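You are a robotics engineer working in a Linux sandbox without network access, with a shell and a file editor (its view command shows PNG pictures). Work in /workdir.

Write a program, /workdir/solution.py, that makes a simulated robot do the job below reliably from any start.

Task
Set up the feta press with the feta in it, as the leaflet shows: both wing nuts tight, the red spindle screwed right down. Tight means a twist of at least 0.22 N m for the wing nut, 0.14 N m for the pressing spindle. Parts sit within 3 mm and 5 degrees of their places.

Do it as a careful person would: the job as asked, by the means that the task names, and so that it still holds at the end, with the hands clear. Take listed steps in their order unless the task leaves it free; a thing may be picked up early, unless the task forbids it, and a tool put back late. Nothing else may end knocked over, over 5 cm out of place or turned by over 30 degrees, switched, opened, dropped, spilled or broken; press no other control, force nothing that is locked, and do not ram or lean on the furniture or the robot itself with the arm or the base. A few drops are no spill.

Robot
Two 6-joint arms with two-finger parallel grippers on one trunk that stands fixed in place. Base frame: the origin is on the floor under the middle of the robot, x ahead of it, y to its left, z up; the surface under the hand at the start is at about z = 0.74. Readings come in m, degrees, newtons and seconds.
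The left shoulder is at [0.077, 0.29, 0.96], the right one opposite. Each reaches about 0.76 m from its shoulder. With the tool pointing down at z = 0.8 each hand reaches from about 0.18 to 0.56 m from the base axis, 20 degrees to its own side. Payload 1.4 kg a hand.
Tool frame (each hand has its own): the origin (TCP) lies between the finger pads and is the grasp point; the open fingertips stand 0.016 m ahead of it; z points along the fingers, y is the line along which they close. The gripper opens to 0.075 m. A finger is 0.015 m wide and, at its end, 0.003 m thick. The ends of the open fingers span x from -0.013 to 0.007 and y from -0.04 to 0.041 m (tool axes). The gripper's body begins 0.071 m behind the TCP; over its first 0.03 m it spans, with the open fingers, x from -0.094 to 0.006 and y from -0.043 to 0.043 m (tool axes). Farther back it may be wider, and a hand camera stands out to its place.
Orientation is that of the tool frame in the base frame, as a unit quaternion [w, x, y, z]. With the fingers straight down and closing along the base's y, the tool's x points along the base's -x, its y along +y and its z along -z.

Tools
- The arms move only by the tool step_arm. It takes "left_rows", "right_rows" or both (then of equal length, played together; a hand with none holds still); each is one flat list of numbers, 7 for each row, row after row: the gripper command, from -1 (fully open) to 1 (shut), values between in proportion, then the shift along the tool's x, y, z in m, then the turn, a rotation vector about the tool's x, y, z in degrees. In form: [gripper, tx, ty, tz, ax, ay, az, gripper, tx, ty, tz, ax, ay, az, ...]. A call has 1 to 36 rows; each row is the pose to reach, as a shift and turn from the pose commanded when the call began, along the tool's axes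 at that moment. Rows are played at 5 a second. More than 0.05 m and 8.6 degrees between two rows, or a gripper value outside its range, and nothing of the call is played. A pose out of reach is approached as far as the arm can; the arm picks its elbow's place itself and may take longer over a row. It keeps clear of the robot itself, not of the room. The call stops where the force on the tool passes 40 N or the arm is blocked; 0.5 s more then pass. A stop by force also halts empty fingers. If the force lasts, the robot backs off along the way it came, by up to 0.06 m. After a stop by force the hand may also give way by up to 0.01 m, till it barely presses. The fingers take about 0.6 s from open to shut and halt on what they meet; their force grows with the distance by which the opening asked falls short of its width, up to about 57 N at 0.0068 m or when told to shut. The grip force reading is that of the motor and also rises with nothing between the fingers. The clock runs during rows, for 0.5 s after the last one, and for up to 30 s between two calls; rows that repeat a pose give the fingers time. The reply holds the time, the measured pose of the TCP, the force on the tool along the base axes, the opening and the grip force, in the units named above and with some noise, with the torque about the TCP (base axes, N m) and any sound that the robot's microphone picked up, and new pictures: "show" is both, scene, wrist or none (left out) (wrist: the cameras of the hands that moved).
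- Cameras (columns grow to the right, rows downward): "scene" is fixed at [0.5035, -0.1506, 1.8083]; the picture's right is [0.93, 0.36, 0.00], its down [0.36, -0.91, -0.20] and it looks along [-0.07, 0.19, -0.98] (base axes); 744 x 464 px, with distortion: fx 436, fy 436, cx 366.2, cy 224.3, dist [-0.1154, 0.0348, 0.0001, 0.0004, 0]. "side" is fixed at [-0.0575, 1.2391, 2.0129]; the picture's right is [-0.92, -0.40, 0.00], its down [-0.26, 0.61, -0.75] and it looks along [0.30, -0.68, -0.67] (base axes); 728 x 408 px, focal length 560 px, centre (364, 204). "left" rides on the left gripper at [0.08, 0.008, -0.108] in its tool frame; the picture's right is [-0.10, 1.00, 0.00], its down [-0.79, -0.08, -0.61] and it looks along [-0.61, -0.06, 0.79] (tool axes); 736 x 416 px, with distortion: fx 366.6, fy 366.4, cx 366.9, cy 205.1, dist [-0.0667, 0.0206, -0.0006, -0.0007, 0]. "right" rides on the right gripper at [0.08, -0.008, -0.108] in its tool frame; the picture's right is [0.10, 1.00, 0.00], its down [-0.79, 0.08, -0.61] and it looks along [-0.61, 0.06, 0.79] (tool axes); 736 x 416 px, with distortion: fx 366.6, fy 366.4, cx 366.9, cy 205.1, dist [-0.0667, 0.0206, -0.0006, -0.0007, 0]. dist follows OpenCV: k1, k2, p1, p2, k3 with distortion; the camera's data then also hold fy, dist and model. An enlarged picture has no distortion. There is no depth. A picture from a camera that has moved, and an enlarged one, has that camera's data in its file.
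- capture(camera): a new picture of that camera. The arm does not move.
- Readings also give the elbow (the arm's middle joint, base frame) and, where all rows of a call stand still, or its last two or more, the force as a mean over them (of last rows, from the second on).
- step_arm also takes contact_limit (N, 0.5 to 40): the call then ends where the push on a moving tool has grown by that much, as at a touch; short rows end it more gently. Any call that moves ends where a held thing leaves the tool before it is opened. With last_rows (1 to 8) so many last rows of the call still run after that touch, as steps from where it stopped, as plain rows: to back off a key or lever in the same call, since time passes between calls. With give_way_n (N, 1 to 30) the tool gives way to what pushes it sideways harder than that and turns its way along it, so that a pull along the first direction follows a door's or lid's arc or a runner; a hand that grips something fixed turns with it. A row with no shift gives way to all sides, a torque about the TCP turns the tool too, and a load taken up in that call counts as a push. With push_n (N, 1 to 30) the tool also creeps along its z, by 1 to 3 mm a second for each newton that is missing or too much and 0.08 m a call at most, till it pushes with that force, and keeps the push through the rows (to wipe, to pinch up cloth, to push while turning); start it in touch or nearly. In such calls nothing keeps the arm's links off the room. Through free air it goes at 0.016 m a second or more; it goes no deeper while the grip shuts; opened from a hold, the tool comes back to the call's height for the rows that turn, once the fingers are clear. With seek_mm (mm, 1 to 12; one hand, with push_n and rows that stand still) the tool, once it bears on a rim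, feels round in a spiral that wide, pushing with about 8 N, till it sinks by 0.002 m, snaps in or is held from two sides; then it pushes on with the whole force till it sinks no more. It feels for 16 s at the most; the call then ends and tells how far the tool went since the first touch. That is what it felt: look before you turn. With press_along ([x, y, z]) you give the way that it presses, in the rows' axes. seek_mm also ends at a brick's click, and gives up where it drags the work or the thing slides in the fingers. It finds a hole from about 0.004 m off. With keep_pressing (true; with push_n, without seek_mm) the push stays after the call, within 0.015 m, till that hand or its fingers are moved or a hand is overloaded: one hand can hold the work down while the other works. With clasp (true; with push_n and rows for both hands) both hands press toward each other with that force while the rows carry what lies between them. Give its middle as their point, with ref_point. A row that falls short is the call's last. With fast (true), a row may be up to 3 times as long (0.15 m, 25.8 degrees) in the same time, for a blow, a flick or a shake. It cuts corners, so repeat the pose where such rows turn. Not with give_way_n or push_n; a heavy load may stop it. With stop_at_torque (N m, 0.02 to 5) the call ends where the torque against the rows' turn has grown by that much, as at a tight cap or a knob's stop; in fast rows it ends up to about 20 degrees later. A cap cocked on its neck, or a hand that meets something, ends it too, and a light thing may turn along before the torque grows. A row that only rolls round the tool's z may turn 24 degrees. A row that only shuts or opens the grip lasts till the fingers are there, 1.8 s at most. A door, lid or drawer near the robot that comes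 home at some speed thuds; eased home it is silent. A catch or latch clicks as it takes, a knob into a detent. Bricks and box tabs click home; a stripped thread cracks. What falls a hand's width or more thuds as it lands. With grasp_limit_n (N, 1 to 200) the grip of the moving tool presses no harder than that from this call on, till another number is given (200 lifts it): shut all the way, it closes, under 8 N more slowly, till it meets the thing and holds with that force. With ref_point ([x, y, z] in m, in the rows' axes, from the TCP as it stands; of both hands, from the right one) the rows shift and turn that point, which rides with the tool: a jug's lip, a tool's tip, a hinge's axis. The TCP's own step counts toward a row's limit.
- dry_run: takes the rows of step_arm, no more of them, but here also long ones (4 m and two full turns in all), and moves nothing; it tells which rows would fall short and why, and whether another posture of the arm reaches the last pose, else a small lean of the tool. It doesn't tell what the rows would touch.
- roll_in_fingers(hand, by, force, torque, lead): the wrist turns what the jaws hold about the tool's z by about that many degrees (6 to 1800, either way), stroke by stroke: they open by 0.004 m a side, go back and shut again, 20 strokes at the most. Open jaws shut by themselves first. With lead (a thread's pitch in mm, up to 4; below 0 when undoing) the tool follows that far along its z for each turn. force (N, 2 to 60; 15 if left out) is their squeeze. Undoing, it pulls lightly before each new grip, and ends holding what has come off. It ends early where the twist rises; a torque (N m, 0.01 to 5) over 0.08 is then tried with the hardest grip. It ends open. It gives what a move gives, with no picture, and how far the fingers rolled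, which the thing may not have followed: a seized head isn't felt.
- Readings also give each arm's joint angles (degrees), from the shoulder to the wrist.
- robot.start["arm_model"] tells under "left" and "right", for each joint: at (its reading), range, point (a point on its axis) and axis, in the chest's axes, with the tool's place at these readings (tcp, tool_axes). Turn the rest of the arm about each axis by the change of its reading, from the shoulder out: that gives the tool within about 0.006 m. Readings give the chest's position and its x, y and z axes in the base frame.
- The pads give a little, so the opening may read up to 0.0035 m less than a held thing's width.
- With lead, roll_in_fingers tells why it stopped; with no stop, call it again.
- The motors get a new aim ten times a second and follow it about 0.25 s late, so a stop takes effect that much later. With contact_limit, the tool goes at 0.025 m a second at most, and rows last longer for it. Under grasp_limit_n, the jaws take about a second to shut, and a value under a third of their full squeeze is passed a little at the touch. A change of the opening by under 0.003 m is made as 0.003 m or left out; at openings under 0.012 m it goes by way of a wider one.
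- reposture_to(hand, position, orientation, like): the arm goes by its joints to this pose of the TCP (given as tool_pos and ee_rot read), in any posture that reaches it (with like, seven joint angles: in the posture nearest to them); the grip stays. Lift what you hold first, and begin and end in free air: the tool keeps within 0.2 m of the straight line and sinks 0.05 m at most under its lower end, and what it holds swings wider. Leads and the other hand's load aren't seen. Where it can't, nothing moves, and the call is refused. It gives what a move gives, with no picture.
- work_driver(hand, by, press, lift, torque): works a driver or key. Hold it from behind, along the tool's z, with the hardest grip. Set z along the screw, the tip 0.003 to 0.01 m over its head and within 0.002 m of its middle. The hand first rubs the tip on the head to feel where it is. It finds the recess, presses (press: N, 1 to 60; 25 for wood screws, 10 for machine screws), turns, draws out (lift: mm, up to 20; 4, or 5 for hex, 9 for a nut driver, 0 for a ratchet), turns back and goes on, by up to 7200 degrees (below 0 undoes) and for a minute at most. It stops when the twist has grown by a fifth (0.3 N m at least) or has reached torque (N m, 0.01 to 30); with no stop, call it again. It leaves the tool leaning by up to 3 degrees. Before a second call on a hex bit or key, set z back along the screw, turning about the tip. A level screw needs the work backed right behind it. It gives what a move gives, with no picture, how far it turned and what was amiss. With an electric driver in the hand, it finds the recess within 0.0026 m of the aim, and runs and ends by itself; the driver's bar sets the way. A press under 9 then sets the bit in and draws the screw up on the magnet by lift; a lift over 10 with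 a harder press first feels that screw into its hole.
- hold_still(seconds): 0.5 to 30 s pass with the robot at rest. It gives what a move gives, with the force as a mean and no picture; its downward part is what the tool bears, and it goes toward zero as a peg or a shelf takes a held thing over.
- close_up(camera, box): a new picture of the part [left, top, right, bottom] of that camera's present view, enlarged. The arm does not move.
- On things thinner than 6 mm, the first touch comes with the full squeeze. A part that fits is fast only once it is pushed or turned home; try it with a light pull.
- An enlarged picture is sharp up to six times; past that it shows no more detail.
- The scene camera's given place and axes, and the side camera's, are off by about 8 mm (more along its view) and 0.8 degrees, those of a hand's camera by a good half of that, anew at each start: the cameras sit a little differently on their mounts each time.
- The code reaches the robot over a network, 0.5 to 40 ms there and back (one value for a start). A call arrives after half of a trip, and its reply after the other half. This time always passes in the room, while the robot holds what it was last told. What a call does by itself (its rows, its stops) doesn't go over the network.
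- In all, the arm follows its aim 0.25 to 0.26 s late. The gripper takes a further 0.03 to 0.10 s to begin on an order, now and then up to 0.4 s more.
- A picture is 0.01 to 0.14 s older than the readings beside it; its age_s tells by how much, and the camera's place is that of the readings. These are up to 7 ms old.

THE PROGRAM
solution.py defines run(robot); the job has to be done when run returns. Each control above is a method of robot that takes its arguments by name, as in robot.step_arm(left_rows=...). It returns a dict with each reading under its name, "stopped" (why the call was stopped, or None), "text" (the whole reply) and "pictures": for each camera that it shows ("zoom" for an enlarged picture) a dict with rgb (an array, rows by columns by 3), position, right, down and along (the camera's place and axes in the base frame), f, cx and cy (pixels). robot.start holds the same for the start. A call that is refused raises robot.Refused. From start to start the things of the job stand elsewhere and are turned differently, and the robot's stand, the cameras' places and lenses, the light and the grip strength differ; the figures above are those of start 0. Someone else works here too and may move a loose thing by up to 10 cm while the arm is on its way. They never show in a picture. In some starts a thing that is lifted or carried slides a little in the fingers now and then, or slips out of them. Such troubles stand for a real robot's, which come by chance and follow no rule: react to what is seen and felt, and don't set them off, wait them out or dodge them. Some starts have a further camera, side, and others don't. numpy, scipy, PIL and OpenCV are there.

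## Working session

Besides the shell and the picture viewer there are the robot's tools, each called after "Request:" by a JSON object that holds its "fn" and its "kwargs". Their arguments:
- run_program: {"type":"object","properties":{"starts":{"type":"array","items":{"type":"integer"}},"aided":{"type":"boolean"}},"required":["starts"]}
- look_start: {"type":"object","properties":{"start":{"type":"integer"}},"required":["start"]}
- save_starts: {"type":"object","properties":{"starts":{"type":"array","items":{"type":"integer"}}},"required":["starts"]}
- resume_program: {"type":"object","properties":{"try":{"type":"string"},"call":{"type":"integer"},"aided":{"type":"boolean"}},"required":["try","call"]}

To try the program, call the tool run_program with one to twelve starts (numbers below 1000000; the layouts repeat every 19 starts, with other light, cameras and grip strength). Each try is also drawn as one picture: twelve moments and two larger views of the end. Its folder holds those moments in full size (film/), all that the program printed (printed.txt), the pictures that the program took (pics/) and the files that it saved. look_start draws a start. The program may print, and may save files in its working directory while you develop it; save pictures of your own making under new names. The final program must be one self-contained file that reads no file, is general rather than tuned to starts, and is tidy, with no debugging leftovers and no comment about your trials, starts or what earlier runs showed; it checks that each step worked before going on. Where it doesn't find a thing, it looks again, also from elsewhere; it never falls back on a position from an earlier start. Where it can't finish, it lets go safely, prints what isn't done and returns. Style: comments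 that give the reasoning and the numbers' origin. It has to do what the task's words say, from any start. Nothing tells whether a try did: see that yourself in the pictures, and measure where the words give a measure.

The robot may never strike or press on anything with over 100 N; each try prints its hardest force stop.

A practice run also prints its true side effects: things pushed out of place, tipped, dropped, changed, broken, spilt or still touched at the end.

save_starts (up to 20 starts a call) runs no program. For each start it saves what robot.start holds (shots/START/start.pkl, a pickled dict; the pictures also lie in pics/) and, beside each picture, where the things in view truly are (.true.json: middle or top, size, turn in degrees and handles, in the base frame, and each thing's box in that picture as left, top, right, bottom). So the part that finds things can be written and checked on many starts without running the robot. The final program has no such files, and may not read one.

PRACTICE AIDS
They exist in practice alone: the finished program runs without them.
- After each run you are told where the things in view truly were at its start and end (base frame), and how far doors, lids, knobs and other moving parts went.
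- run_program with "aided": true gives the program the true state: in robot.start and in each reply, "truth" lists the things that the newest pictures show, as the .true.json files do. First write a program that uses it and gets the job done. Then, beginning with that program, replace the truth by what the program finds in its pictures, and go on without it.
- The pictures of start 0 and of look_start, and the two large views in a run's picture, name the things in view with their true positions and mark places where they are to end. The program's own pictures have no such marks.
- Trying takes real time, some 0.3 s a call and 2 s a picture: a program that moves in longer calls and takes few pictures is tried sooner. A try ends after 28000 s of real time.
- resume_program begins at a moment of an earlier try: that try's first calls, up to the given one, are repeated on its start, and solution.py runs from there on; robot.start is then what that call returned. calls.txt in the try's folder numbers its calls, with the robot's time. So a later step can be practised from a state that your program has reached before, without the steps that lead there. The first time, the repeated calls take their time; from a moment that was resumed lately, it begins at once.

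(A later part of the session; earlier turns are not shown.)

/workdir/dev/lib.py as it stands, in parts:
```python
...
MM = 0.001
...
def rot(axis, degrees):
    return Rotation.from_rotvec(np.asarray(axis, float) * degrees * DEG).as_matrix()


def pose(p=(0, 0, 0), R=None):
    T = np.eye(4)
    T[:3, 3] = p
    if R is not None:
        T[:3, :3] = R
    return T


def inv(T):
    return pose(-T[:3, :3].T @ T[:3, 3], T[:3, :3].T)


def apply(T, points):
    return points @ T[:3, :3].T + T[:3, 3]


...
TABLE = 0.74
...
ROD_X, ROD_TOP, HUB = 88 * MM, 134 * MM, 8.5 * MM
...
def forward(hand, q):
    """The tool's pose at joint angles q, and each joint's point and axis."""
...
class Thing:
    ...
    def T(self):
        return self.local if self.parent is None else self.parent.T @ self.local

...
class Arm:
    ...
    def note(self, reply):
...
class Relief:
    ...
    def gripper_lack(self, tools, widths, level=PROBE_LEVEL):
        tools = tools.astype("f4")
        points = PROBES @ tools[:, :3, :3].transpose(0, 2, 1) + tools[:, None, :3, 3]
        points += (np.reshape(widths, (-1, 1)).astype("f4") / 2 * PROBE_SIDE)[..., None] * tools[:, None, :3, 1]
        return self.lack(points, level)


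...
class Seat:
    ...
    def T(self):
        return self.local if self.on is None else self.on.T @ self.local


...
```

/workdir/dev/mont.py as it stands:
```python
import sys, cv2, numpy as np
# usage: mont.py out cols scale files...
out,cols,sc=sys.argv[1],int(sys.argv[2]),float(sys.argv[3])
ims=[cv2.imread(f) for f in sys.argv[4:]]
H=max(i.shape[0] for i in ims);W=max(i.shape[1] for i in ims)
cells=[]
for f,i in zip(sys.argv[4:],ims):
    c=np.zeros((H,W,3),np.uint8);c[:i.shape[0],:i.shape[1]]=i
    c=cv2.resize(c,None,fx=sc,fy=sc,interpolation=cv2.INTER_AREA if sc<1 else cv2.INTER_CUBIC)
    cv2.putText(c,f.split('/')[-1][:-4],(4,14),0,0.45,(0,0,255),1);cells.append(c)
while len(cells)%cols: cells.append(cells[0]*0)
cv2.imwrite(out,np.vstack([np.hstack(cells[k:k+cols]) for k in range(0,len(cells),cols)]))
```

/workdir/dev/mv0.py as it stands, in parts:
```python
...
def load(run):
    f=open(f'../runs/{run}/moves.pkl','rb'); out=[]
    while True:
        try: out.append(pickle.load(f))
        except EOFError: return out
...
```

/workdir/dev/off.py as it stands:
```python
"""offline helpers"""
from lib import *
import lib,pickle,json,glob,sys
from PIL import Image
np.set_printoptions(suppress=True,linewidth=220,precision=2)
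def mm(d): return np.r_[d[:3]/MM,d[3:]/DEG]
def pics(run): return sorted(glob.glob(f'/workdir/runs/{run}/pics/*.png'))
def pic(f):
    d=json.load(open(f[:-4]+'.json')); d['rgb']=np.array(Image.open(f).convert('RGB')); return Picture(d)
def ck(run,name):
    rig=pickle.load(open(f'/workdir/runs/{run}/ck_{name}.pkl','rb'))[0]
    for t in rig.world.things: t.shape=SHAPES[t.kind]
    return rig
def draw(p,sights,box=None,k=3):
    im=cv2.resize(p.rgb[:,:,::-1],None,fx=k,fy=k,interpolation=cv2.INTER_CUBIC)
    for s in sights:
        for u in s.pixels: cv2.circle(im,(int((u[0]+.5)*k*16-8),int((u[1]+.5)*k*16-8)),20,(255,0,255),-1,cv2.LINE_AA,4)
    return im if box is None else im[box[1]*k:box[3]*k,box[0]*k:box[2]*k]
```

```bash
cd /workdir; for k in 19 20 25 29 33 30; do echo == $k; grep "plan_drag\|TROUBLE" runs/030_start$k/log.txt | sed 's/  */ /g' | cut -c1-170; done; dev/lg 030_start33 21 48 190 | grep -v "steer miss\|route"
```

```text
== 19
 24 57.8 plan_drag right grasp [-81.9 6.1 50. ] z [-0.61, -0.61, -0.5] from [544.6 70.8] 173 to [380.9 122.4] -180 stretch 0.446
== 20
 18 53.4 plan_drag left grasp [81.9 6.1 50. ] z [0.61, -0.61, -0.5] from [518.4 63.4] -2 to [399. 111.] 39 stretch 0.428
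 52 112.6 TROUBLE the tray lies otherwise than planned
== 25
 18 51.5 plan_drag left grasp [-88. 5. 53.7] z [0.0, -0.5, -0.87] from [557.8 134.4] 0 to [388.3 150.2] 0 stretch 0.442
 78 150.4 TROUBLE the tray isn't where it was
 110 202.7 TROUBLE the arm was stopped on its way
 123 227.2 TROUBLE the arm was stopped on its way
 134 249.9 TROUBLE the arm was stopped on its way
 147 274.9 TROUBLE the arm was stopped on its way
 160 299.1 TROUBLE the arm was stopped on its way
 171 321.6 TROUBLE the arm was stopped on its way
== 29
 18 56.3 plan_drag right grasp [-81.9 6.1 50. ] z [-0.61, -0.61, -0.5] from [506.4 31.4] 173 to [353.6 76.6] -167 stretch 0.430
 59 123.0 TROUBLE the tray isn't in the fingers as it was
== 33
 21 58.4 plan_drag left grasp [-85.5 -4.3 53.7] z [-0.25, 0.43, -0.87] from [498.7 69. ] 156 to [364.3 43.6] 110 stretch 0.425
 62 127.7 TROUBLE the tray has slipped
== 30
 24 54.0 plan_drag left grasp [-83.7 2.5 53.7] z [-0.43, -0.25, -0.87] from [433.2 9.6] 178 to [343.6 55.5] -157 stretch 0.421
 21 58.4 see base right f366 True [0.79 0.79 n679] d [2.1 -3.3 -2.8 -0.6 0. -0.2]
 21 58.4 see mould right f366 True [0.80 0.99 n220] d [-0.6 -0.3 -0.5 -0.2 0.1 0.1]
 21 58.4 see bar right f366 True [0.78 0.68 n325] d [-1.4 -1.1 0.5 -0.7 2.8 -0.3]
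 21 58.4 CHECKPOINT tray after call 21
 21 58.4 >> drag
 21 58.4 plan_drag left grasp [-85.5 -4.3 53.7] z [-0.25, 0.43, -0.87] from [498.7 69.] 156 to [364.3 43.6] 110 stretch 0.425
 22 69.5 step r 30 p [82.2 -565.2 991.4] q [-82 5 95 79 0 -1] w75.0 g0 F [-0.05, -0.12, -0.16] M [-0.02, 0.0, -0.06] 
 23 75.6 step l 28 p [575.7 59.7 862.2] q [-12 64 42 62 -28 -111] w75.0 g0 F [1.1, -0.5, -0.3] M [-0.01, 0.01, 0.02] 
 24 75.6 see base left f366 True [0.83 0.99 n594] [0.82 0.99 n594] d [-4.8 0. -3.4 0. 0.8 -0.2]
 25 77.2 step l 3 p [575.7 51.1 817.6] q [-13 67 49 53 -28 -112] w22.2 g0 F [-0.6, -0.3, 0.9] M [0.01, 0.01, -0.01] 
 26 77.2 see base left f366 True [0.83 1.00 n500] [0.83 1.00 n500] d [-1.5 -2.3 -0.2 -0. 0.1 -0.2]
 27 78.5 step l 2 p [576.1 45.4 810.] q [-14 68 48 52 -28 -112] w22.2 g0 F [-2.8, 1.2, -0.2] M [0.02, 0.04, 0.02] 
 28 79.4 step l 2 p [576.7 45.5 810.4] q [-14 69 47 53 -28 -112] w22.2 g0 F [-0.9, 0.4, -0.1] M [0.02, 0.0, 0.02] 
 29 80.3 step l 2 p [574.5 46.7 807.7] q [-14 68 48 53 -28 -112] w22.2 g0 F [2.0, 0.5, 0.9] M [0.0, 0.01, -0.01] 
 30 81.3 step l 2 p [577.3 46.5 814.3] q [-13 69 46 54 -28 -112] w22.2 g0 F [-1.6, -1.0, 0.5] M [-0.01, 0.0, -0.03] 
 31 83.0 step l 2 {'contact_limit': 5} p [575.8 38. 794.] q [-15 71 47 51 -28 -113] w22.2 g0 F [-1.8, 0.8, -0.4] M [-0.01, 0.02, 0.01] 
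 32 83.9 step l 2 p [577.9 36.8 793.3] q [-15 71 46 51 -28 -113] w22.2 g0 F [-3.7, 0.2, 0.5] M [-0.02, 0.03, 0.0] 
 33 85.3 step l 1 {'grasp_limit_n': 20} p [576.8 36.4 792.9] q [-15 71 47 50 -28 -113] w7.7 g17 F [-1.99, 0.94, 0.01] M [0.02, 0.0, -0.04] 
 34 86.5 step l 2 {'contact_limit': 20} p [574.1 33. 793.7] q [-15 71 47 50 -28 -113] w7.7 g17 F [0.7, -0.7, -0.3] M [-0.05, 0.16, 0.05] 
 35 88.0 step l 2 {'contact_limit': 20} p [558.4 23.7 793.5] q [-16 69 50 50 -28 -110] w8.0 g17 F [5.8, -1.2, 0.1] M [-0.1, 0.23, 0.05] 
 36 89.3 step l 2 {'contact_limit': 20} p [544.7 17.8 793.3] q [-17 69 50 53 -28 -106] w7.7 g17 F [2.3, -0.2, -0.5] M [-0.01, 0.12, 0.04] 
 37 90.6 step l 2 {'contact_limit': 20} p [532.7 12.9 793.7] q [-18 69 51 54 -29 -104] w7.7 g18 F [2.3, -0.7, -0.5] M [0.03, 0.05, 0.01] 
 38 91.8 step l 2 {'contact_limit': 20} p [522.6 4.6 793.3] q [-19 68 51 54 -29 -102] w7.7 g17 F [2.3, -0.5, -0.7] M [0.04, 0.06, 0.01] 
 39 93.1 step l 2 {'contact_limit': 20} p [510.3 -2.8 793.7] q [-20 68 51 55 -29 -99] w7.7 g18 F [-0.4, -0.4, 0.0] M [0.07, 0.09, -0.03] 
 40 94.6 step l 2 {'contact_limit': 20} p [492.1 -8.3 793.9] q [-21 67 54 56 -30 -96] w7.7 g17 F [4.7, -1.7, 0.6] M [0.12, 0.12, -0.02] 
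 41 96.1 step l 2 {'contact_limit': 20} p [474.8 -13.1 793.6] q [-22 66 57 56 -30 -93] w7.7 g17 F [4.2, -1.1, 0.6] M [0.0, 0.0, -0.02] 
 42 97.7 step l 2 {'contact_limit': 20} p [453.7 -18.8 794.3] q [-24 65 58 58 -30 -88] w7.7 g17 F [2.4, -0.9, -2.1] M [-0.03, 0.07, -0.01] 
 43 99.2 step l 2 {'contact_limit': 20} p [436.8 -23.2 794.4] q [-25 64 59 59 -29 -85] w8.0 g17 F [4.9, -3.7, -0.3] M [0.15, 0.13, -0.03] 
 44 100.8 step l 2 {'contact_limit': 20} p [418. -29.7 793.9] q [-27 64 61 59 -30 -82] w7.7 g17 F [4.1, -0.4, -1.3] M [0.06, 0.05, 0.0] 
 45 102.3 step l 2 {'contact_limit': 20} p [396.7 -34.1 793.9] q [-29 63 61 62 -28 -77] w7.7 g17 F [1.1, 0.2, 0.2] M [0.03, 0.01, 0.06] 
 46 103.3 step l 2 p [397.8 -33.5 794.6] q [-29 63 61 62 -28 -77] w7.7 g17 F [-1.6, 0.2, -0.7] M [-0.09, 0.06, 0.08] 
 47 104.2 step l 1 p [395.9 -32.4 795.5] q [-29 63 61 62 -28 -77] w21.7 g0 F [-0.65, 0.2, -1.33] M [-0.01, -0.02, -0.03] 
 48 105.2 step l 2 p [407.3 -19.4 829.5] q [-27 62 55 70 -28 -75] w21.7 g0 F [0.4, -0.8, -0.3] M [-0.01, 0.0, 0.0] 
```

```bash
cd /workdir; dev/lg 030_start25 42 125 200 | grep -v "steer miss\|route\|see \(drain\|mould\|tube\|plate\|bar\|green\|feta\|spindle\|nut\)"
```

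```text
 42 93.4 step l 2 {'contact_limit': 20} p [349.9 177.5 794.1] q [0 33 123 32 -30 -83] w7.7 g21 F [4.9, 5.4, 6.3] M [0.02, 0.16, 0.0] 
 43 94.6 step l 2 {'contact_limit': 20} p [338.2 172.5 793.8] q [-1 30 128 28 -29 -87] w7.7 g21 F [5.9, 4.8, 3.2] M [0.03, 0.2, 0.0] 
 44 95.9 step l 2 {'contact_limit': 20} p [323.3 166.4 793.7] q [-2 28 132 25 -30 -89] w7.7 g21 F [5.1, 1.2, 2.4] M [0.01, 0.18, 0.0] 
 45 97.1 step l 2 {'contact_limit': 20} p [312. 161.2 793.8] q [-3 25 137 21 -30 -93] w7.7 g21 F [3.8, 2.8, 2.6] M [0.0, 0.16, 0.02] 
 46 98.3 step l 2 {'contact_limit': 20} p [301. 155.9 793.8] q [-5 23 141 17 -29 -96] w7.8 g21 F [4.9, 2.8, 3.0] M [0.02, 0.21, 0.05] 
 47 99.2 step l 2 p [301.7 162.6 795.1] q [-4 22 141 18 -28 -96] w7.7 g21 F [1.3, -0.9, -4.0] M [-0.06, 0.1, 0.0] 
 48 100.1 step l 1 p [302. 162.1 796.8] q [-4 22 141 19 -28 -96] w21.7 g0 F [0.47, -0.08, -1.51] M [0.04, 0.04, 0.02] 
 49 101.0 step l 2 p [301.5 181. 831.4] q [1 15 139 30 -29 -91] w21.7 g0 F [-0.6, -0.7, 0.3] M [0.01, 0.0, -0.01] 
 50 106.4 step l 24 p [343.4 177.5 954.] q [-21 19 89 75 0 -8] w21.7 g0 F [-1.32, 0.27, -0.62] M [-0.04, 0.03, 0.01] 
 51 106.4 see base left f366 True [0.80 1.00 n682] [0.80 1.00 n682] d [0.1 -2.5 0.6 -0. -0.2 -1.]
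 51 106.4 >> stack tray 
 51 106.4 leg tray left grasp [-68.6 5. 20.7] z [0.0, -0.5, -0.87] y [1.0, 0.0, 0.0] via [568. 58.2 740.] cpu 5.7
 51 106.4 >> take left tray 
 52 116.0 step l 15 p [620.5 290.9 843.5] q [-1 57 55 42 1 -1] w74.9 g0 F [-1.5, 0.4, 0.9] M [-0.03, 0.0, 0.0] 
 53 116.0 see tray left f366 True [0.77 0.99 n305] [0.77 0.99 n305] d [-0.7 -0.1 -0.3 -0.1 0. -0.2]
 54 117.4 step l 3 p [630.8 290.4 796.] q [-1 62 55 36 1 -1] w60.0 g0 F [-0.5, 0.1, 0.6] M [0.0, 0.07, -0.04] 
 55 118.5 step l 2 p [628. 290. 791.6] q [-1 62 56 35 0 -1] w41.9 g0 F [1.8, -0.2, -0.5] M [-0.06, 0.05, -0.01] 
 56 119.4 step l 2 p [629.6 290.3 793.] q [-1 62 55 35 0 -1] w28.5 g0 F [-0.5, -0.4, 0.3] M [-0.03, 0.0, 0.03] 
 57 119.4 see tray left f366 True [0.74 1.00 n441] [0.74 1.00 n445] d [0.5 -0.9 0.4 0.2 -0.2 0.2]
 58 120.6 step l 2 p [631.3 290. 792.3] q [-1 63 55 35 1 -2] w17.9 g0 F [-2.3, -0.2, -0.2] M [-0.02, 0.02, 0.01] 
 59 121.5 step l 2 p [632.5 289.6 790.1] q [-1 63 54 35 1 -2] w17.9 g0 F [-2.9, -0.8, -0.3] M [0.03, -0.01, -0.02] 
 60 123.0 step l 2 {'contact_limit': 5} p [639.6 289.4 773.] q [-1 68 49 36 1 -2] w17.9 g0 F [-1.7, 0.2, -0.1] M [-0.03, 0.0, -0.01] 
 61 123.9 step l 2 p [642.9 290.1 772.5] q [-1 68 49 36 1 -2] w17.9 g0 F [-2.4, -0.3, 0.1] M [-0.01, 0.0, -0.01] 
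 62 124.8 step l 2 p [641.9 290.1 772.7] q [-1 68 49 36 1 -2] w17.9 g0 F [-0.4, 0.6, 1.2] M [0.02, 0.0, 0.02] 
 63 126.8 step l 1 {'grasp_limit_n': 30} p [642. 290.4 773.2] q [-1 68 49 36 1 -1] w2.6 g32 F [-1.22, 0.12, 1.25] M [0.0, 0.04, 0.04] 
 64 127.7 step l 2 p [639.2 290.4 792.2] q [-1 66 47 39 1 -1] w2.6 g32 F [3.6, 0.2, -2.3] M [-0.07, 0.01, 0.03] 
 65 127.7 see tray left f366 True [0.74 1.00 n379] [0.74 1.00 n387] d [3.4 -0.9 -2.9 -0.8 -0.7 -0.4]
 65 127.7 leg tray left grasp [-68.1 7. 22.9] z [0.02, -0.49, -0.87] y [1.0, 0.01, 0.01] via [568. 58.2 740.] cpu 4.6
 65 127.7 >> hover left 
 66 137.0 step l 19 p [506.6 29.9 803.] q [-29 50 75 31 -12 24] w2.6 g33 F [-0.25, 0.08, -0.79] M [-0.02, 0.06, 0.02] 
 67 137.0 see tray left f366 True [0.70 0.94 n376] [0.72 0.93 n390] d [-0. 0.1 -0. 0.5 0.1 0.4]
 68 138.4 step l 2 p [506.7 27.2 775.] q [-28 53 77 25 -14 25] w2.6 g32 F [0.2, -0.2, -0.3] M [-0.04, 0.08, 0.0] 
 69 138.4 see tray left f366 True [0.71 0.94 n387] [0.73 0.95 n388] d [0.8 -0.6 -0.8 -0.4 -0.4 0.4]
 69 138.4 >> insert left 
 70 139.7 step l 2 p [505.8 27.9 766.7] q [-28 54 77 25 -14 25] w2.6 g32 F [-1.3, 0.4, 0.5] M [-0.08, 0.06, 0.02] 
 71 140.7 step l 2 {'contact_limit': 4} p [505.6 27.6 763.2] q [-28 54 77 25 -14 25] w2.6 g32 F [-0.7, 1.0, -0.3] M [0.02, 0.04, -0.02] 
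 71 140.7 >> release left 
 72 141.6 step l 1 p [505.7 27.1 763.4] q [-28 54 77 25 -14 25] w12.6 g0 F [-0.38, 0.16, 0.01] M [0.0, 0.01, 0.0] 
 73 142.5 step l 2 p [496.6 41.1 795.] q [-27 48 83 26 -14 26] w12.6 g0 F [1.4, -1.1, -0.3] M [0.0, 0.01, 0.03] 
 74 142.5 see tray left f366 True [0.73 0.98 n437] [0.73 0.98 n438] d [-1.6 5.7 0.3 0.4 0.2 -0.6]
 74 142.5 leg tray left grasp [17. 46. 20.7] z [0.5, 0.0, -0.87] y [0.0, 1.0, 0.0] direct cpu 0.1
 74 142.5 >> take left tray 
 75 148.9 step l 27 p [541.1 100.1 835.7] q [-26 54 59 53 25 -55] w74.6 g0 F [-1.3, 0.9, 0.9] M [-0.02, 0.03, 0.0] 
 76 148.9 see tray left f366 True [0.83 0.91 n324] [0.82 0.91 n324] d [0.6 -0.7 -0.7 -0.1 -0.2 0.1]
 77 150.4 step l 3 p [545.7 103.5 780.9] q [-25 59 63 44 26 -55] w49.5 g0 F [-2.9, 0.2, 0.2] M [-0.01, 0.01, 0.0] 
 78 150.4 see tray left f366 False [0.33 0.99 n343] [0.58 0.98 n512] d [0. 0. -0. -0. 0. 0.]
 78 150.4 !! take the tray isn't where it was
 78 150.4 !! stack the tray isn't where it was
 78 150.4 TROUBLE the tray isn't where it was
 78 150.4 >> recover 
 78 150.4 >> find_again tray
 78 150.4 >> take_stock tray
 79 158.1 step l 34 p [92.9 565.6 998.8] q [81 6 94 80 0 1] w16.5 g0 F [0.06, 0.92, 0.36] M [-0.01, 0.01, 0.02] 
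 86 158.1 see base scene f1401 True [0.84 1.00 n786] [0.84 1.00 n786] d [-0.7 -0. -0.2 -0. -0. 0.2]
 86 158.1 see tray scene f1401 True [0.72 1.00 n608] [0.74 1.00 n612] d [-2.5 -0.5 -0. -0. -0. -0.5]
 86 158.1 >> stack tray 
 86 158.1 leg tray left grasp [-68.6 29. 20.7] z [0.0, -0.5, -0.87] y [1.0, 0.0, 0.0] via [573.7 137.5 740.] cpu 3.7
 86 158.1 >> take left tray 
 87 174.2 step l 35 p [561.3 87.4 837.9] q [-20 55 58 46 -18 35] w75.0 g0 F [0.5, 0.8, 0.6] M [0.05, -0.01, -0.03] 
 88 174.2 see tray left f366 True [0.75 0.97 n434] [0.75 0.97 n435] d [0.5 2.8 0.6 -0. -0.1 1.1]
 89 174.2 see tray left f668 True [0.68 0.96 n458] d [0.2 0.2 0.1 0.1 0.1 0.2]
 90 175.8 step l 3 p [567. 83. 780.6] q [-20 62 58 39 -18 33] w45.0 g0 F [0.7, -0.1, 0.5] M [0.04, 0.02, 0.0] 
 91 175.8 see tray left f366 True [0.73 0.95 n487] [0.73 0.95 n487] d [-1. -0.1 -0.1 0.1 0.3 0.2]
 92 177.0 step l 2 p [568.4 80.1 778.3] q [-20 62 59 38 -17 33] w17.0 g0 F [1.4, -0.8, 1.0] M [0.01, 0.03, -0.03] 
 93 178.5 step l 2 {'contact_limit': 5} p [572.6 73.8 760.7] q [-21 66 55 38 -17 32] w17.0 g0 F [-2.3, 1.6, 1.6] M [0.0, 0.02, 0.02] 
 94 179.4 step l 2 p [574.8 71.8 761.4] q [-21 66 54 38 -17 32] w17.0 g0 F [-1.4, 0.9, 0.6] M [-0.01, -0.01, -0.03] 
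 95 180.3 step l 2 p [574.5 72. 761.] q [-21 67 53 38 -17 32] w17.0 g0 F [0.9, -0.9, 2.3] M [-0.01, 0.01, 0.0] 
 96 181.2 step l 2 p [574.4 72. 761.1] q [-21 66 54 38 -17 32] w17.0 g0 F [1.6, -0.5, 2.9] M [0.02, -0.03, -0.01] 
 97 182.2 step l 2 p [573.8 72.3 761.] q [-21 67 53 39 -17 32] w17.0 g0 F [-0.6, 1.4, 0.6] M [-0.08, -0.02, -0.02] 
 98 183.3 step l 1 {'grasp_limit_n': 30} p [574. 72.1 761.] q [-21 67 53 38 -17 32] w2.6 g32 F [0.58, 0.1, 2.63] M [0.03, 0.05, -0.03] 
 99 184.2 step l 2 p [567.6 74.7 779.2] q [-21 65 53 43 -17 32] w2.7 g31 F [1.3, 0.2, -2.3] M [-0.04, 0.06, 0.02] 
 100 184.2 see tray left f366 True [0.71 0.96 n391] [0.69 0.92 n399] d [0.9 -3.1 -0.3 -0.4 0.6 -0.6]
 100 184.2 leg tray left grasp [-68.3 30.7 20.3] z [0.02, -0.5, -0.87] y [1.0, 0.01, 0.01] via [573.7 137.5 740.] cpu 3.4
 100 184.2 >> hover left 
 101 191.7 step l 16 p [536.6 70.7 800.1] q [-27 51 74 29 12 -21] w2.7 g31 F [0.2, -0.2, 0.2] M [-0.07, 0.05, -0.01] 
 102 191.7 see tray left f366 True [0.67 1.00 n389] [0.68 0.98 n394] d [0.1 0.1 -0.3 -0.1 -0.1 0.4]
 103 192.9 step l 2 p [536.2 71.5 772.6] q [-27 55 75 26 12 -21] w2.7 g31 F [0.3, 0.0, -0.2] M [-0.11, 0.07, 0.0] 
 104 192.9 see tray left f366 True [0.69 0.97 n389] [0.71 0.97 n398] d [0.4 -0. -0.3 -0. -0. 0.2]
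 104 192.9 >> insert left 
 105 194.1 step l 2 p [535.6 72.2 764.2] q [-27 55 75 25 12 -21] w2.7 g32 F [0.1, 0.5, -0.5] M [-0.04, 0.05, -0.01] 
 106 195.3 step l 2 {'contact_limit': 4} p [536. 71.3 761.5] q [-27 56 75 24 12 -21] w2.7 g31 F [-0.8, 0.2, 1.3] M [-0.08, 0.09, -0.02] STOP stopped in row 2 (left hand): touch; the commanded pose now
 106 195.3 >> release left 
 107 196.2 step l 1 p [536.1 71.6 761.2] q [-27 56 75 24 12 -21] w12.6 g0 F [0.49, -0.49, 1.6] M [0.04, 0.04, -0.03] 
 108 197.1 step l 2 p [516.7 72.8 794.8] q [-28 48 81 26 12 -21] w12.6 g0 F [1.4, -1.1, -0.1] M [0.01, 0.0, -0.01] 
 109 197.1 see tray left f366 True [0.75 0.97 n397] [0.74 0.97 n397] d [-1.5 1.2 1.3 0. -0.5 0.2]
 109 197.1 leg tray left grasp [24.6 46. 21.7] z [-0.26, 0.0, -0.97] y [-0.0, -1.0, -0.0] direct cpu 0.0
 109 197.1 >> take left tray 
 110 202.7 step l 23 p [528.1 176.9 864.7] q [-14 55 50 76 -14 78] w74.8 g0 F [-2.8, 1.3, -1.1] M [0.0, -0.01, 0.02] STOP stopped in row 23 (left hand): the force on the tool passed its limit at 40 N 
 110 202.7 text: stops so far: 1, the hardest at 40 N
 110 202.7 !! take the arm was stopped on its way
 110 202.7 !! stack the arm was stopped on its way
 110 202.7 TROUBLE the arm was stopped on its way
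 110 202.7 >> recover 
 110 202.7 >> take_stock
 111 210.5 step l 36 p [184.4 555.5 1026.8] q [62 6 87 81 -3 17] w74.8 g0 F [0.2, -0.5, 0.6] M [-0.03, -0.02, -0.01] 
 111 210.5 text: stops so far: 1, the hardest at 40 N
 112 213.2 step l 11 p [93.6 560.4 998.2] q [81 6 95 80 0 1] w74.8 g0 F [-0.1, 0.63, 0.47] M [0.01, 0.0, 0.02] 
 112 213.2 text: stops so far: 1, the hardest at 40 N
 119 213.2 see base scene f1401 True [0.84 1.00 n786] [0.84 1.00 n787] d [-0. -0. -0.1 -0. -0. 0.]
 119 213.2 see tray scene f1401 True [0.71 1.00 n609] [0.73 1.00 n600] d [1.3 -0.3 -1.1 -0. 0.3 0.2]
 119 213.2 >> stack tray 
 119 213.2 leg tray left grasp [24.6 46. 21.7] z [-0.26, 0.0, -0.97] y [-0.0, -1.0, -0.0] direct cpu 0.1
 119 213.2 >> take left tray 
 120 223.3 step l 36 p [529.2 281.2 953.1] q [-3 46 45 83 -12 69] w74.8 g0 F [0.5, -0.1, 0.5] M [-0.01, 0.05, 0.01] 
 120 223.3 text: stops so far: 1, the hardest at 40 N
 121 225.6 step l 9 p [537.1 178.9 834.3] q [-14 56 54 69 -14 79] w74.7 g0 F [-2.4, 0.4, -0.3] M [0.01, 0.01, 0.04] 
 121 225.6 text: stops so far: 1, the hardest at 40 N
 122 225.6 see base left f366 True [0.79 1.00 n368] d [-0.1 -1.1 -0.7 -0. -0.1 -0.2]
 122 225.6 see tray left f366 True [0.71 0.94 n367] [0.71 0.93 n369] d [-0.1 0.9 0.6 0.8 -0.1 -0.4]
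 123 227.2 step l 3 p [529.3 173.9 812.6] q [-15 56 60 64 -15 79] w53.5 g0 F [1.9, 1.1, 5.5] M [-0.17, 0.36, 0.02] STOP stopped in row 3 (left hand): the force on the tool passed its limit at 40 N (th
 123 227.2 text: stops so far: 2, the hardest at 40 N
 123 227.2 !! take the arm was stopped on its way
 123 227.2 !! stack the arm was stopped on its way
 123 227.2 TROUBLE the arm was stopped on its way
 123 227.2 >> recover 
 123 227.2 >> take_stock
 124 235.0 step l 36 p [186.7 554. 1030.] q [61 6 87 82 -2 16] w16.5 g0 F [0.5, -0.2, 1.4] M [-0.01, 0.01, -0.05] 
 124 235.0 text: stops so far: 2, the hardest at 40 N
 125 237.7 step l 11 p [92.3 560.1 1000.9] q [81 5 94 81 0 1] w16.5 g0 F [-0.19, -0.48, -0.35] M [0.01, 0.02, -0.05] 
 125 237.7 text: stops so far: 2, the hardest at 40 N
```

View /workdir/runs/030_start25/film.png

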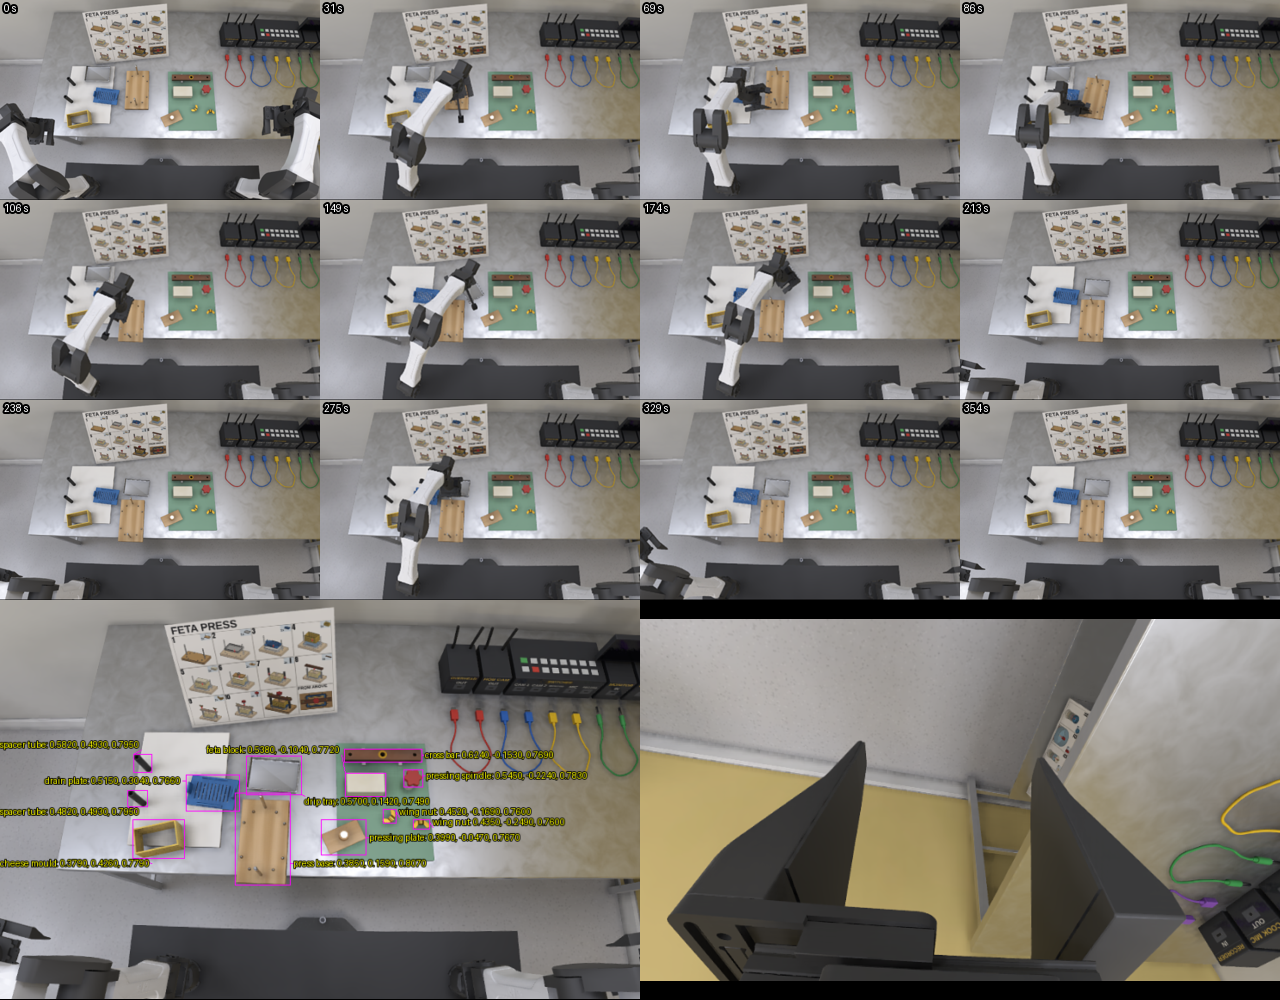

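```bash
cd /workdir/dev; cat > /tmp/t.py <<'EOF'
from off import *
R=ck('030_start25','tray'); w=R.world; arm=R.arms[0]
f=open('/workdir/runs/030_start25/moves.pkl','rb')
mv={}
while True:
    try: n,c,a,b,r=pickle.load(f); mv[n]=(c,a,b,r)
    except EOFError: break
print(mv[123][3]['text'][-700:])
w.base.local=pose((0.385+0.003,0.159-0.004,TABLE),rot(Z,179))
for n in (110,121,123):
    arm.note(mv[n][3]); print(n,arm.T, arm.width)
    for s in (1,-1):
        rod=apply(w.base.T,np.array([s*ROD_X,0,ROD_TOP])); print(' rod top in tool',apply(inv(arm.T),rod)/MM)
    print(' lack',Relief(w).gripper_lack(arm.T[None],arm.width)/MM)
    print(forward('left',arm.q)[1]/MM)
EOF
PYTHONPATH=.:$PYTHONPATH python3 /tmp/t.py; ls ../runs/030_start25/ov | tr '\n' ' '
```

```text
ow: [0.291, 0.2398, 1.1089]
right_tool_pos: [0.099, -0.55, 1.0007]
right_ee_rot: [0.001, 0.644, 0.765, 0.001]
right_wrist_force: [0.3, 0.1, -0.3]
right_torque: [-0.01, -0.01, -0.02]
right_gripper_width: 0.075
right_gripper_force: 0.2
right_joint angles: [-81.0, 5.5, 0.0, 94.1, 80.4, 89.9, -0.9]
right_elbow: [0.0669, -0.345, 1.2231]
left joints allow a turn about the tool's z of: [30.0, -200.0]
chest position: [-0.0001, -0.0001, 0.9598]
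chest axes: [[1.0, 0.0, 0.0], [0.0, 1.0, 0.0], [0.0, 0.0, 1.0]]
stops so far: 2, the hardest at 40 N
stopped in row 3 (left hand): the force on the tool passed its limit at 40 N (the readings are from after the stop); the commanded pose is now the measured one
110 [[ 0.07  1.   -0.01  0.53]
 [ 0.97 -0.07 -0.25  0.18]
 [-0.25  0.01 -0.97  0.86]
 [ 0.    0.    0.    1.  ]] 0.0748
 rod top in tool [ -39.37 -224.31   -1.26]
 rod top in tool [-29.68 -48.58  -2.21]
 lack [-7.17]
[[  60.    300.    960.  ]
 [  79.38  295.05  960.  ]
 [ 287.63  241.86 1113.3 ]
 [ 531.96  179.46 1109.82]
 [ 531.8   179.5  1036.02]
 [ 531.8   179.5  1036.02]]
121 [[ 0.09  1.    0.01  0.53]
 [ 0.96 -0.09 -0.25  0.18]
 [-0.25  0.03 -0.97  0.83]
 [ 0.    0.    0.    1.  ]] 0.0747
 rod top in tool [ -50.96 -230.62  -35.66]
 rod top in tool [-37.34 -55.16 -33.25]
 lack [-11.05]
[[  60.    300.    960.  ]
 [  79.4   295.14  960.  ]
 [ 291.88  241.87 1107.35]
 [ 534.96  180.92 1079.08]
 [ 536.3   180.59 1005.3 ]
 [ 536.3   180.59 1005.3 ]]
123 [[ 0.08  1.   -0.    0.53]
 [ 0.96 -0.08 -0.27  0.17]
 [-0.27  0.02 -0.96  0.81]
 [ 0.    0.    0.    1.  ]] 0.0535
 rod top in tool [ -50.83 -224.06  -54.76]
 rod top in tool [-38.82 -48.47 -54.14]
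 lack [9.66]
[[  60.    300.    960.  ]
 [  79.36  294.96  960.  ]
 [ 290.61  240.   1108.48]
 [ 529.63  177.82 1057.37]
 [ 530.62  177.56  983.58]
 [ 530.62  177.56  983.58]]
0022_base.jpg 0026_base.jpg 0051_base.jpg 0053_tray.jpg 0057_tray.jpg 0065_tray.jpg 0067_tray.jpg 0069_tray.jpg 0074_tray.jpg 0076_tray.jpg 0078_tray.jpg 0088_tray.jpg 0091_tray.jpg 0100_tray.jpg 0102_tray.jpg 0104_tray.jpg 0109_tray.jpg 0122_tray.jpg 0146_tray.jpg 0159_tray.jpg 
```

```bash
cd /workdir; dev/lg 030_start29 52 72 200 | grep -v "steer miss\|route\|see \(drain\|mould\|tube\|plate\|bar\|green\|feta\|spindle\|nut\)"; echo;  dev/lg 030_start33 55 72 200 | grep -v "steer miss\|route\|see \(drain\|mould\|tube\|plate\|bar\|green\|feta\|spindle\|nut\)"; python3 dev/mont.py /tmp/m.png 2 1 runs/030_start25/ov/0078_tray.jpg runs/030_start25/ov/0076_tray.jpg runs/030_start29/ov/0059_tray.jpg  $(ls runs/030_start33/ov/006[0-2]_tray.jpg | tail -1)
```

```text
 52 116.2 step l 2 p [530.7 288.2 797.5] q [-2 48 77 53 -14 98] w16.9 g0 F [-1.6, -0.5, -0.5] M [0.01, 0.0, -0.02] 
 53 116.2 see tray left f366 True [0.60 0.86 n457] [0.61 0.85 n458] d [-1.3 -2.6 -1.4 0.6 0.3 -1.]
 54 117.5 step l 2 p [530. 286.1 793.4] q [-3 49 77 53 -14 99] w16.9 g0 F [-1.4, -0.5, 0.1] M [0.0, -0.01, 0.01] 
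 55 119.2 step l 2 {'contact_limit': 5} p [529. 280.9 773.9] q [-4 50 79 49 -14 99] w16.9 g0 F [1.9, -0.4, 2.6] M [-0.05, -0.1, 0.0] 
 56 120.2 step l 2 p [529.6 281.1 774.1] q [-4 50 79 49 -14 98] w16.9 g0 F [-1.1, 0.0, 0.4] M [0.03, 0.01, 0.0] 
 57 122.0 step l 1 {'grasp_limit_n': 30} p [530.3 281.2 774.2] q [-4 50 78 49 -14 98] w2.5 g31 F [0.17, 0.35, 1.72] M [-0.08, 0.07, 0.01] 
 58 123.0 step l 2 p [528.3 281.4 797.2] q [-4 48 77 53 -13 98] w2.5 g31 F [0.1, -0.4, -2.1] M [0.04, 0.02, 0.01] 
 59 123.0 see tray left f366 False [0.55 0.78 n372] [0.57 0.78 n375] d [0. -0. -0. 0. -0. -0.]
 59 123.0 !! take the tray isn't in the fingers as it was
 59 123.0 !! stack the tray isn't in the fingers as it was
 59 123.0 TROUBLE the tray isn't in the fingers as it was
 59 123.0 >> recover 
 59 123.0 >> shed left
 60 128.6 step l 18 p [523.8 39.1 825.6] q [-31 60 49 54 5 -19] w2.5 g30 F [-0.62, 0.06, -0.93] M [-0.06, 0.02, 0.0] 
 61 132.1 step l 4 {'contact_limit': 4} p [525.8 38.1 762.2] q [-31 64 55 43 6 -19] w2.5 g31 F [-0.3, -0.3, 0.1] M [-0.01, 0.01, 0.04] STOP stopped in row 3 (left hand): touch; the commanded pose now 
 62 133.3 step l 1 p [527.5 37.8 763.3] q [-31 64 54 43 6 -19] w75.0 g0 F [-0.92, 0.44, 0.54] M [-0.04, 0.0, 0.0] 
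 63 134.2 step l 2 p [515.9 40.1 798.1] q [-32 59 57 46 6 -19] w75.0 g0 F [1.8, -1.3, -0.1] M [0.0, -0.01, 0.0] 
 63 134.2 >> find_again tray
 63 134.2 >> take_stock tray
 64 142.0 step l 36 p [117.1 539.1 1005.3] q [81 5 94 81 0 1] w75.0 g0 F [0.26, 0.98, 0.11] M [-0.01, 0.02, -0.01] 
 71 142.0 see base scene f1235 True [0.80 0.99 n777] [0.81 0.99 n776] d [0.1 -1. 0.1 -0.1 0. -0.1]
 71 142.0 see tray scene f1235 True [0.74 1.00 n614] [0.76 1.00 n473] d [0.5 -0.5 0.1 0. -0. -0.3]
 71 142.0 >> stack tray 
 71 142.0 leg tray left grasp [24.6 -46. 21.7] z [-0.26, 0.0, -0.97] y [-0.0, -1.0, -0.0] direct cpu 0.0
 71 142.0 >> take left tray 
 72 153.7 step l 30 p [542.2 142.6 838.5] q [-20 50 65 46 2 -4] w75.0 g0 F [-0.1, -0.7, 0.4] M [-0.02, -0.04, 0.01] 

 55 118.9 see tray left f366 True [0.71 0.98 n542] [0.71 0.98 n542] d [-0.6 0.8 -0.5 -0. -0. 0.1]
 56 120.8 step l 2 p [552.1 265.9 791.3] q [-3 61 54 63 16 -81] w15.8 g0 F [-0.6, -0.7, -1.3] M [0.0, -0.03, 0.01] 
 57 121.7 step l 2 p [552.8 266.5 791.9] q [-3 61 53 63 16 -81] w15.8 g0 F [0.3, -0.3, -1.5] M [-0.01, 0.01, 0.06] 
 58 123.2 step l 2 {'contact_limit': 5} p [554.5 271.4 776.3] q [-2 62 55 60 16 -80] w15.8 g0 F [-2.6, -0.3, 0.4] M [0.0, -0.02, -0.01] 
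 59 124.2 step l 2 p [555.4 271.7 773.5] q [-2 63 54 60 15 -80] w15.8 g0 F [-2.5, 0.7, -0.3] M [0.02, -0.01, -0.03] 
 60 125.1 step l 2 p [554.6 271.3 773.4] q [-3 63 55 59 15 -80] w15.8 g0 F [-2.3, 0.0, -0.3] M [-0.01, -0.02, 0.04] 
 61 126.6 step l 1 {'grasp_limit_n': 30} p [554.8 271.5 773.4] q [-3 63 55 59 16 -80] w2.5 g31 F [0.37, 0.0, 1.88] M [-0.09, 0.05, -0.04] 
 62 127.7 step l 2 p [553. 271.7 797.] q [-2 61 52 64 16 -80] w0.0 g39 F [2.1, 0.3, -0.2] M [0.02, 0.01, -0.03] STOP stopped in row 2 (left hand): the held thing left the tool; the commanded pose is n
 62 127.7 !! take the tray has slipped
 62 127.7 !! stack the tray has slipped
 62 127.7 TROUBLE the tray has slipped
 62 127.7 >> recover 
 62 127.7 >> shed left
 63 128.9 step l 1 p [552.8 271.4 796.7] q [-2 61 52 64 15 -80] w74.7 g0 F [-0.1, -0.01, -0.38] M [-0.01, -0.01, 0.0] 
 64 129.8 step l 2 p [550.4 262.9 833.3] q [-4 60 47 71 15 -81] w74.7 g0 F [1.8, 0.1, 0.3] M [0.0, -0.01, 0.01] 
 64 129.8 >> find_again tray
 64 129.8 >> take_stock tray
 65 136.0 step l 28 p [93.3 542.5 1001.8] q [81 5 94 80 0 1] w74.7 g0 F [0.08, 0.99, 0.42] M [0.01, 0.03, -0.02] ls: cannot access 'runs/030_start33/ov/006[0-2]_tray.jpg': No such file or directory
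```

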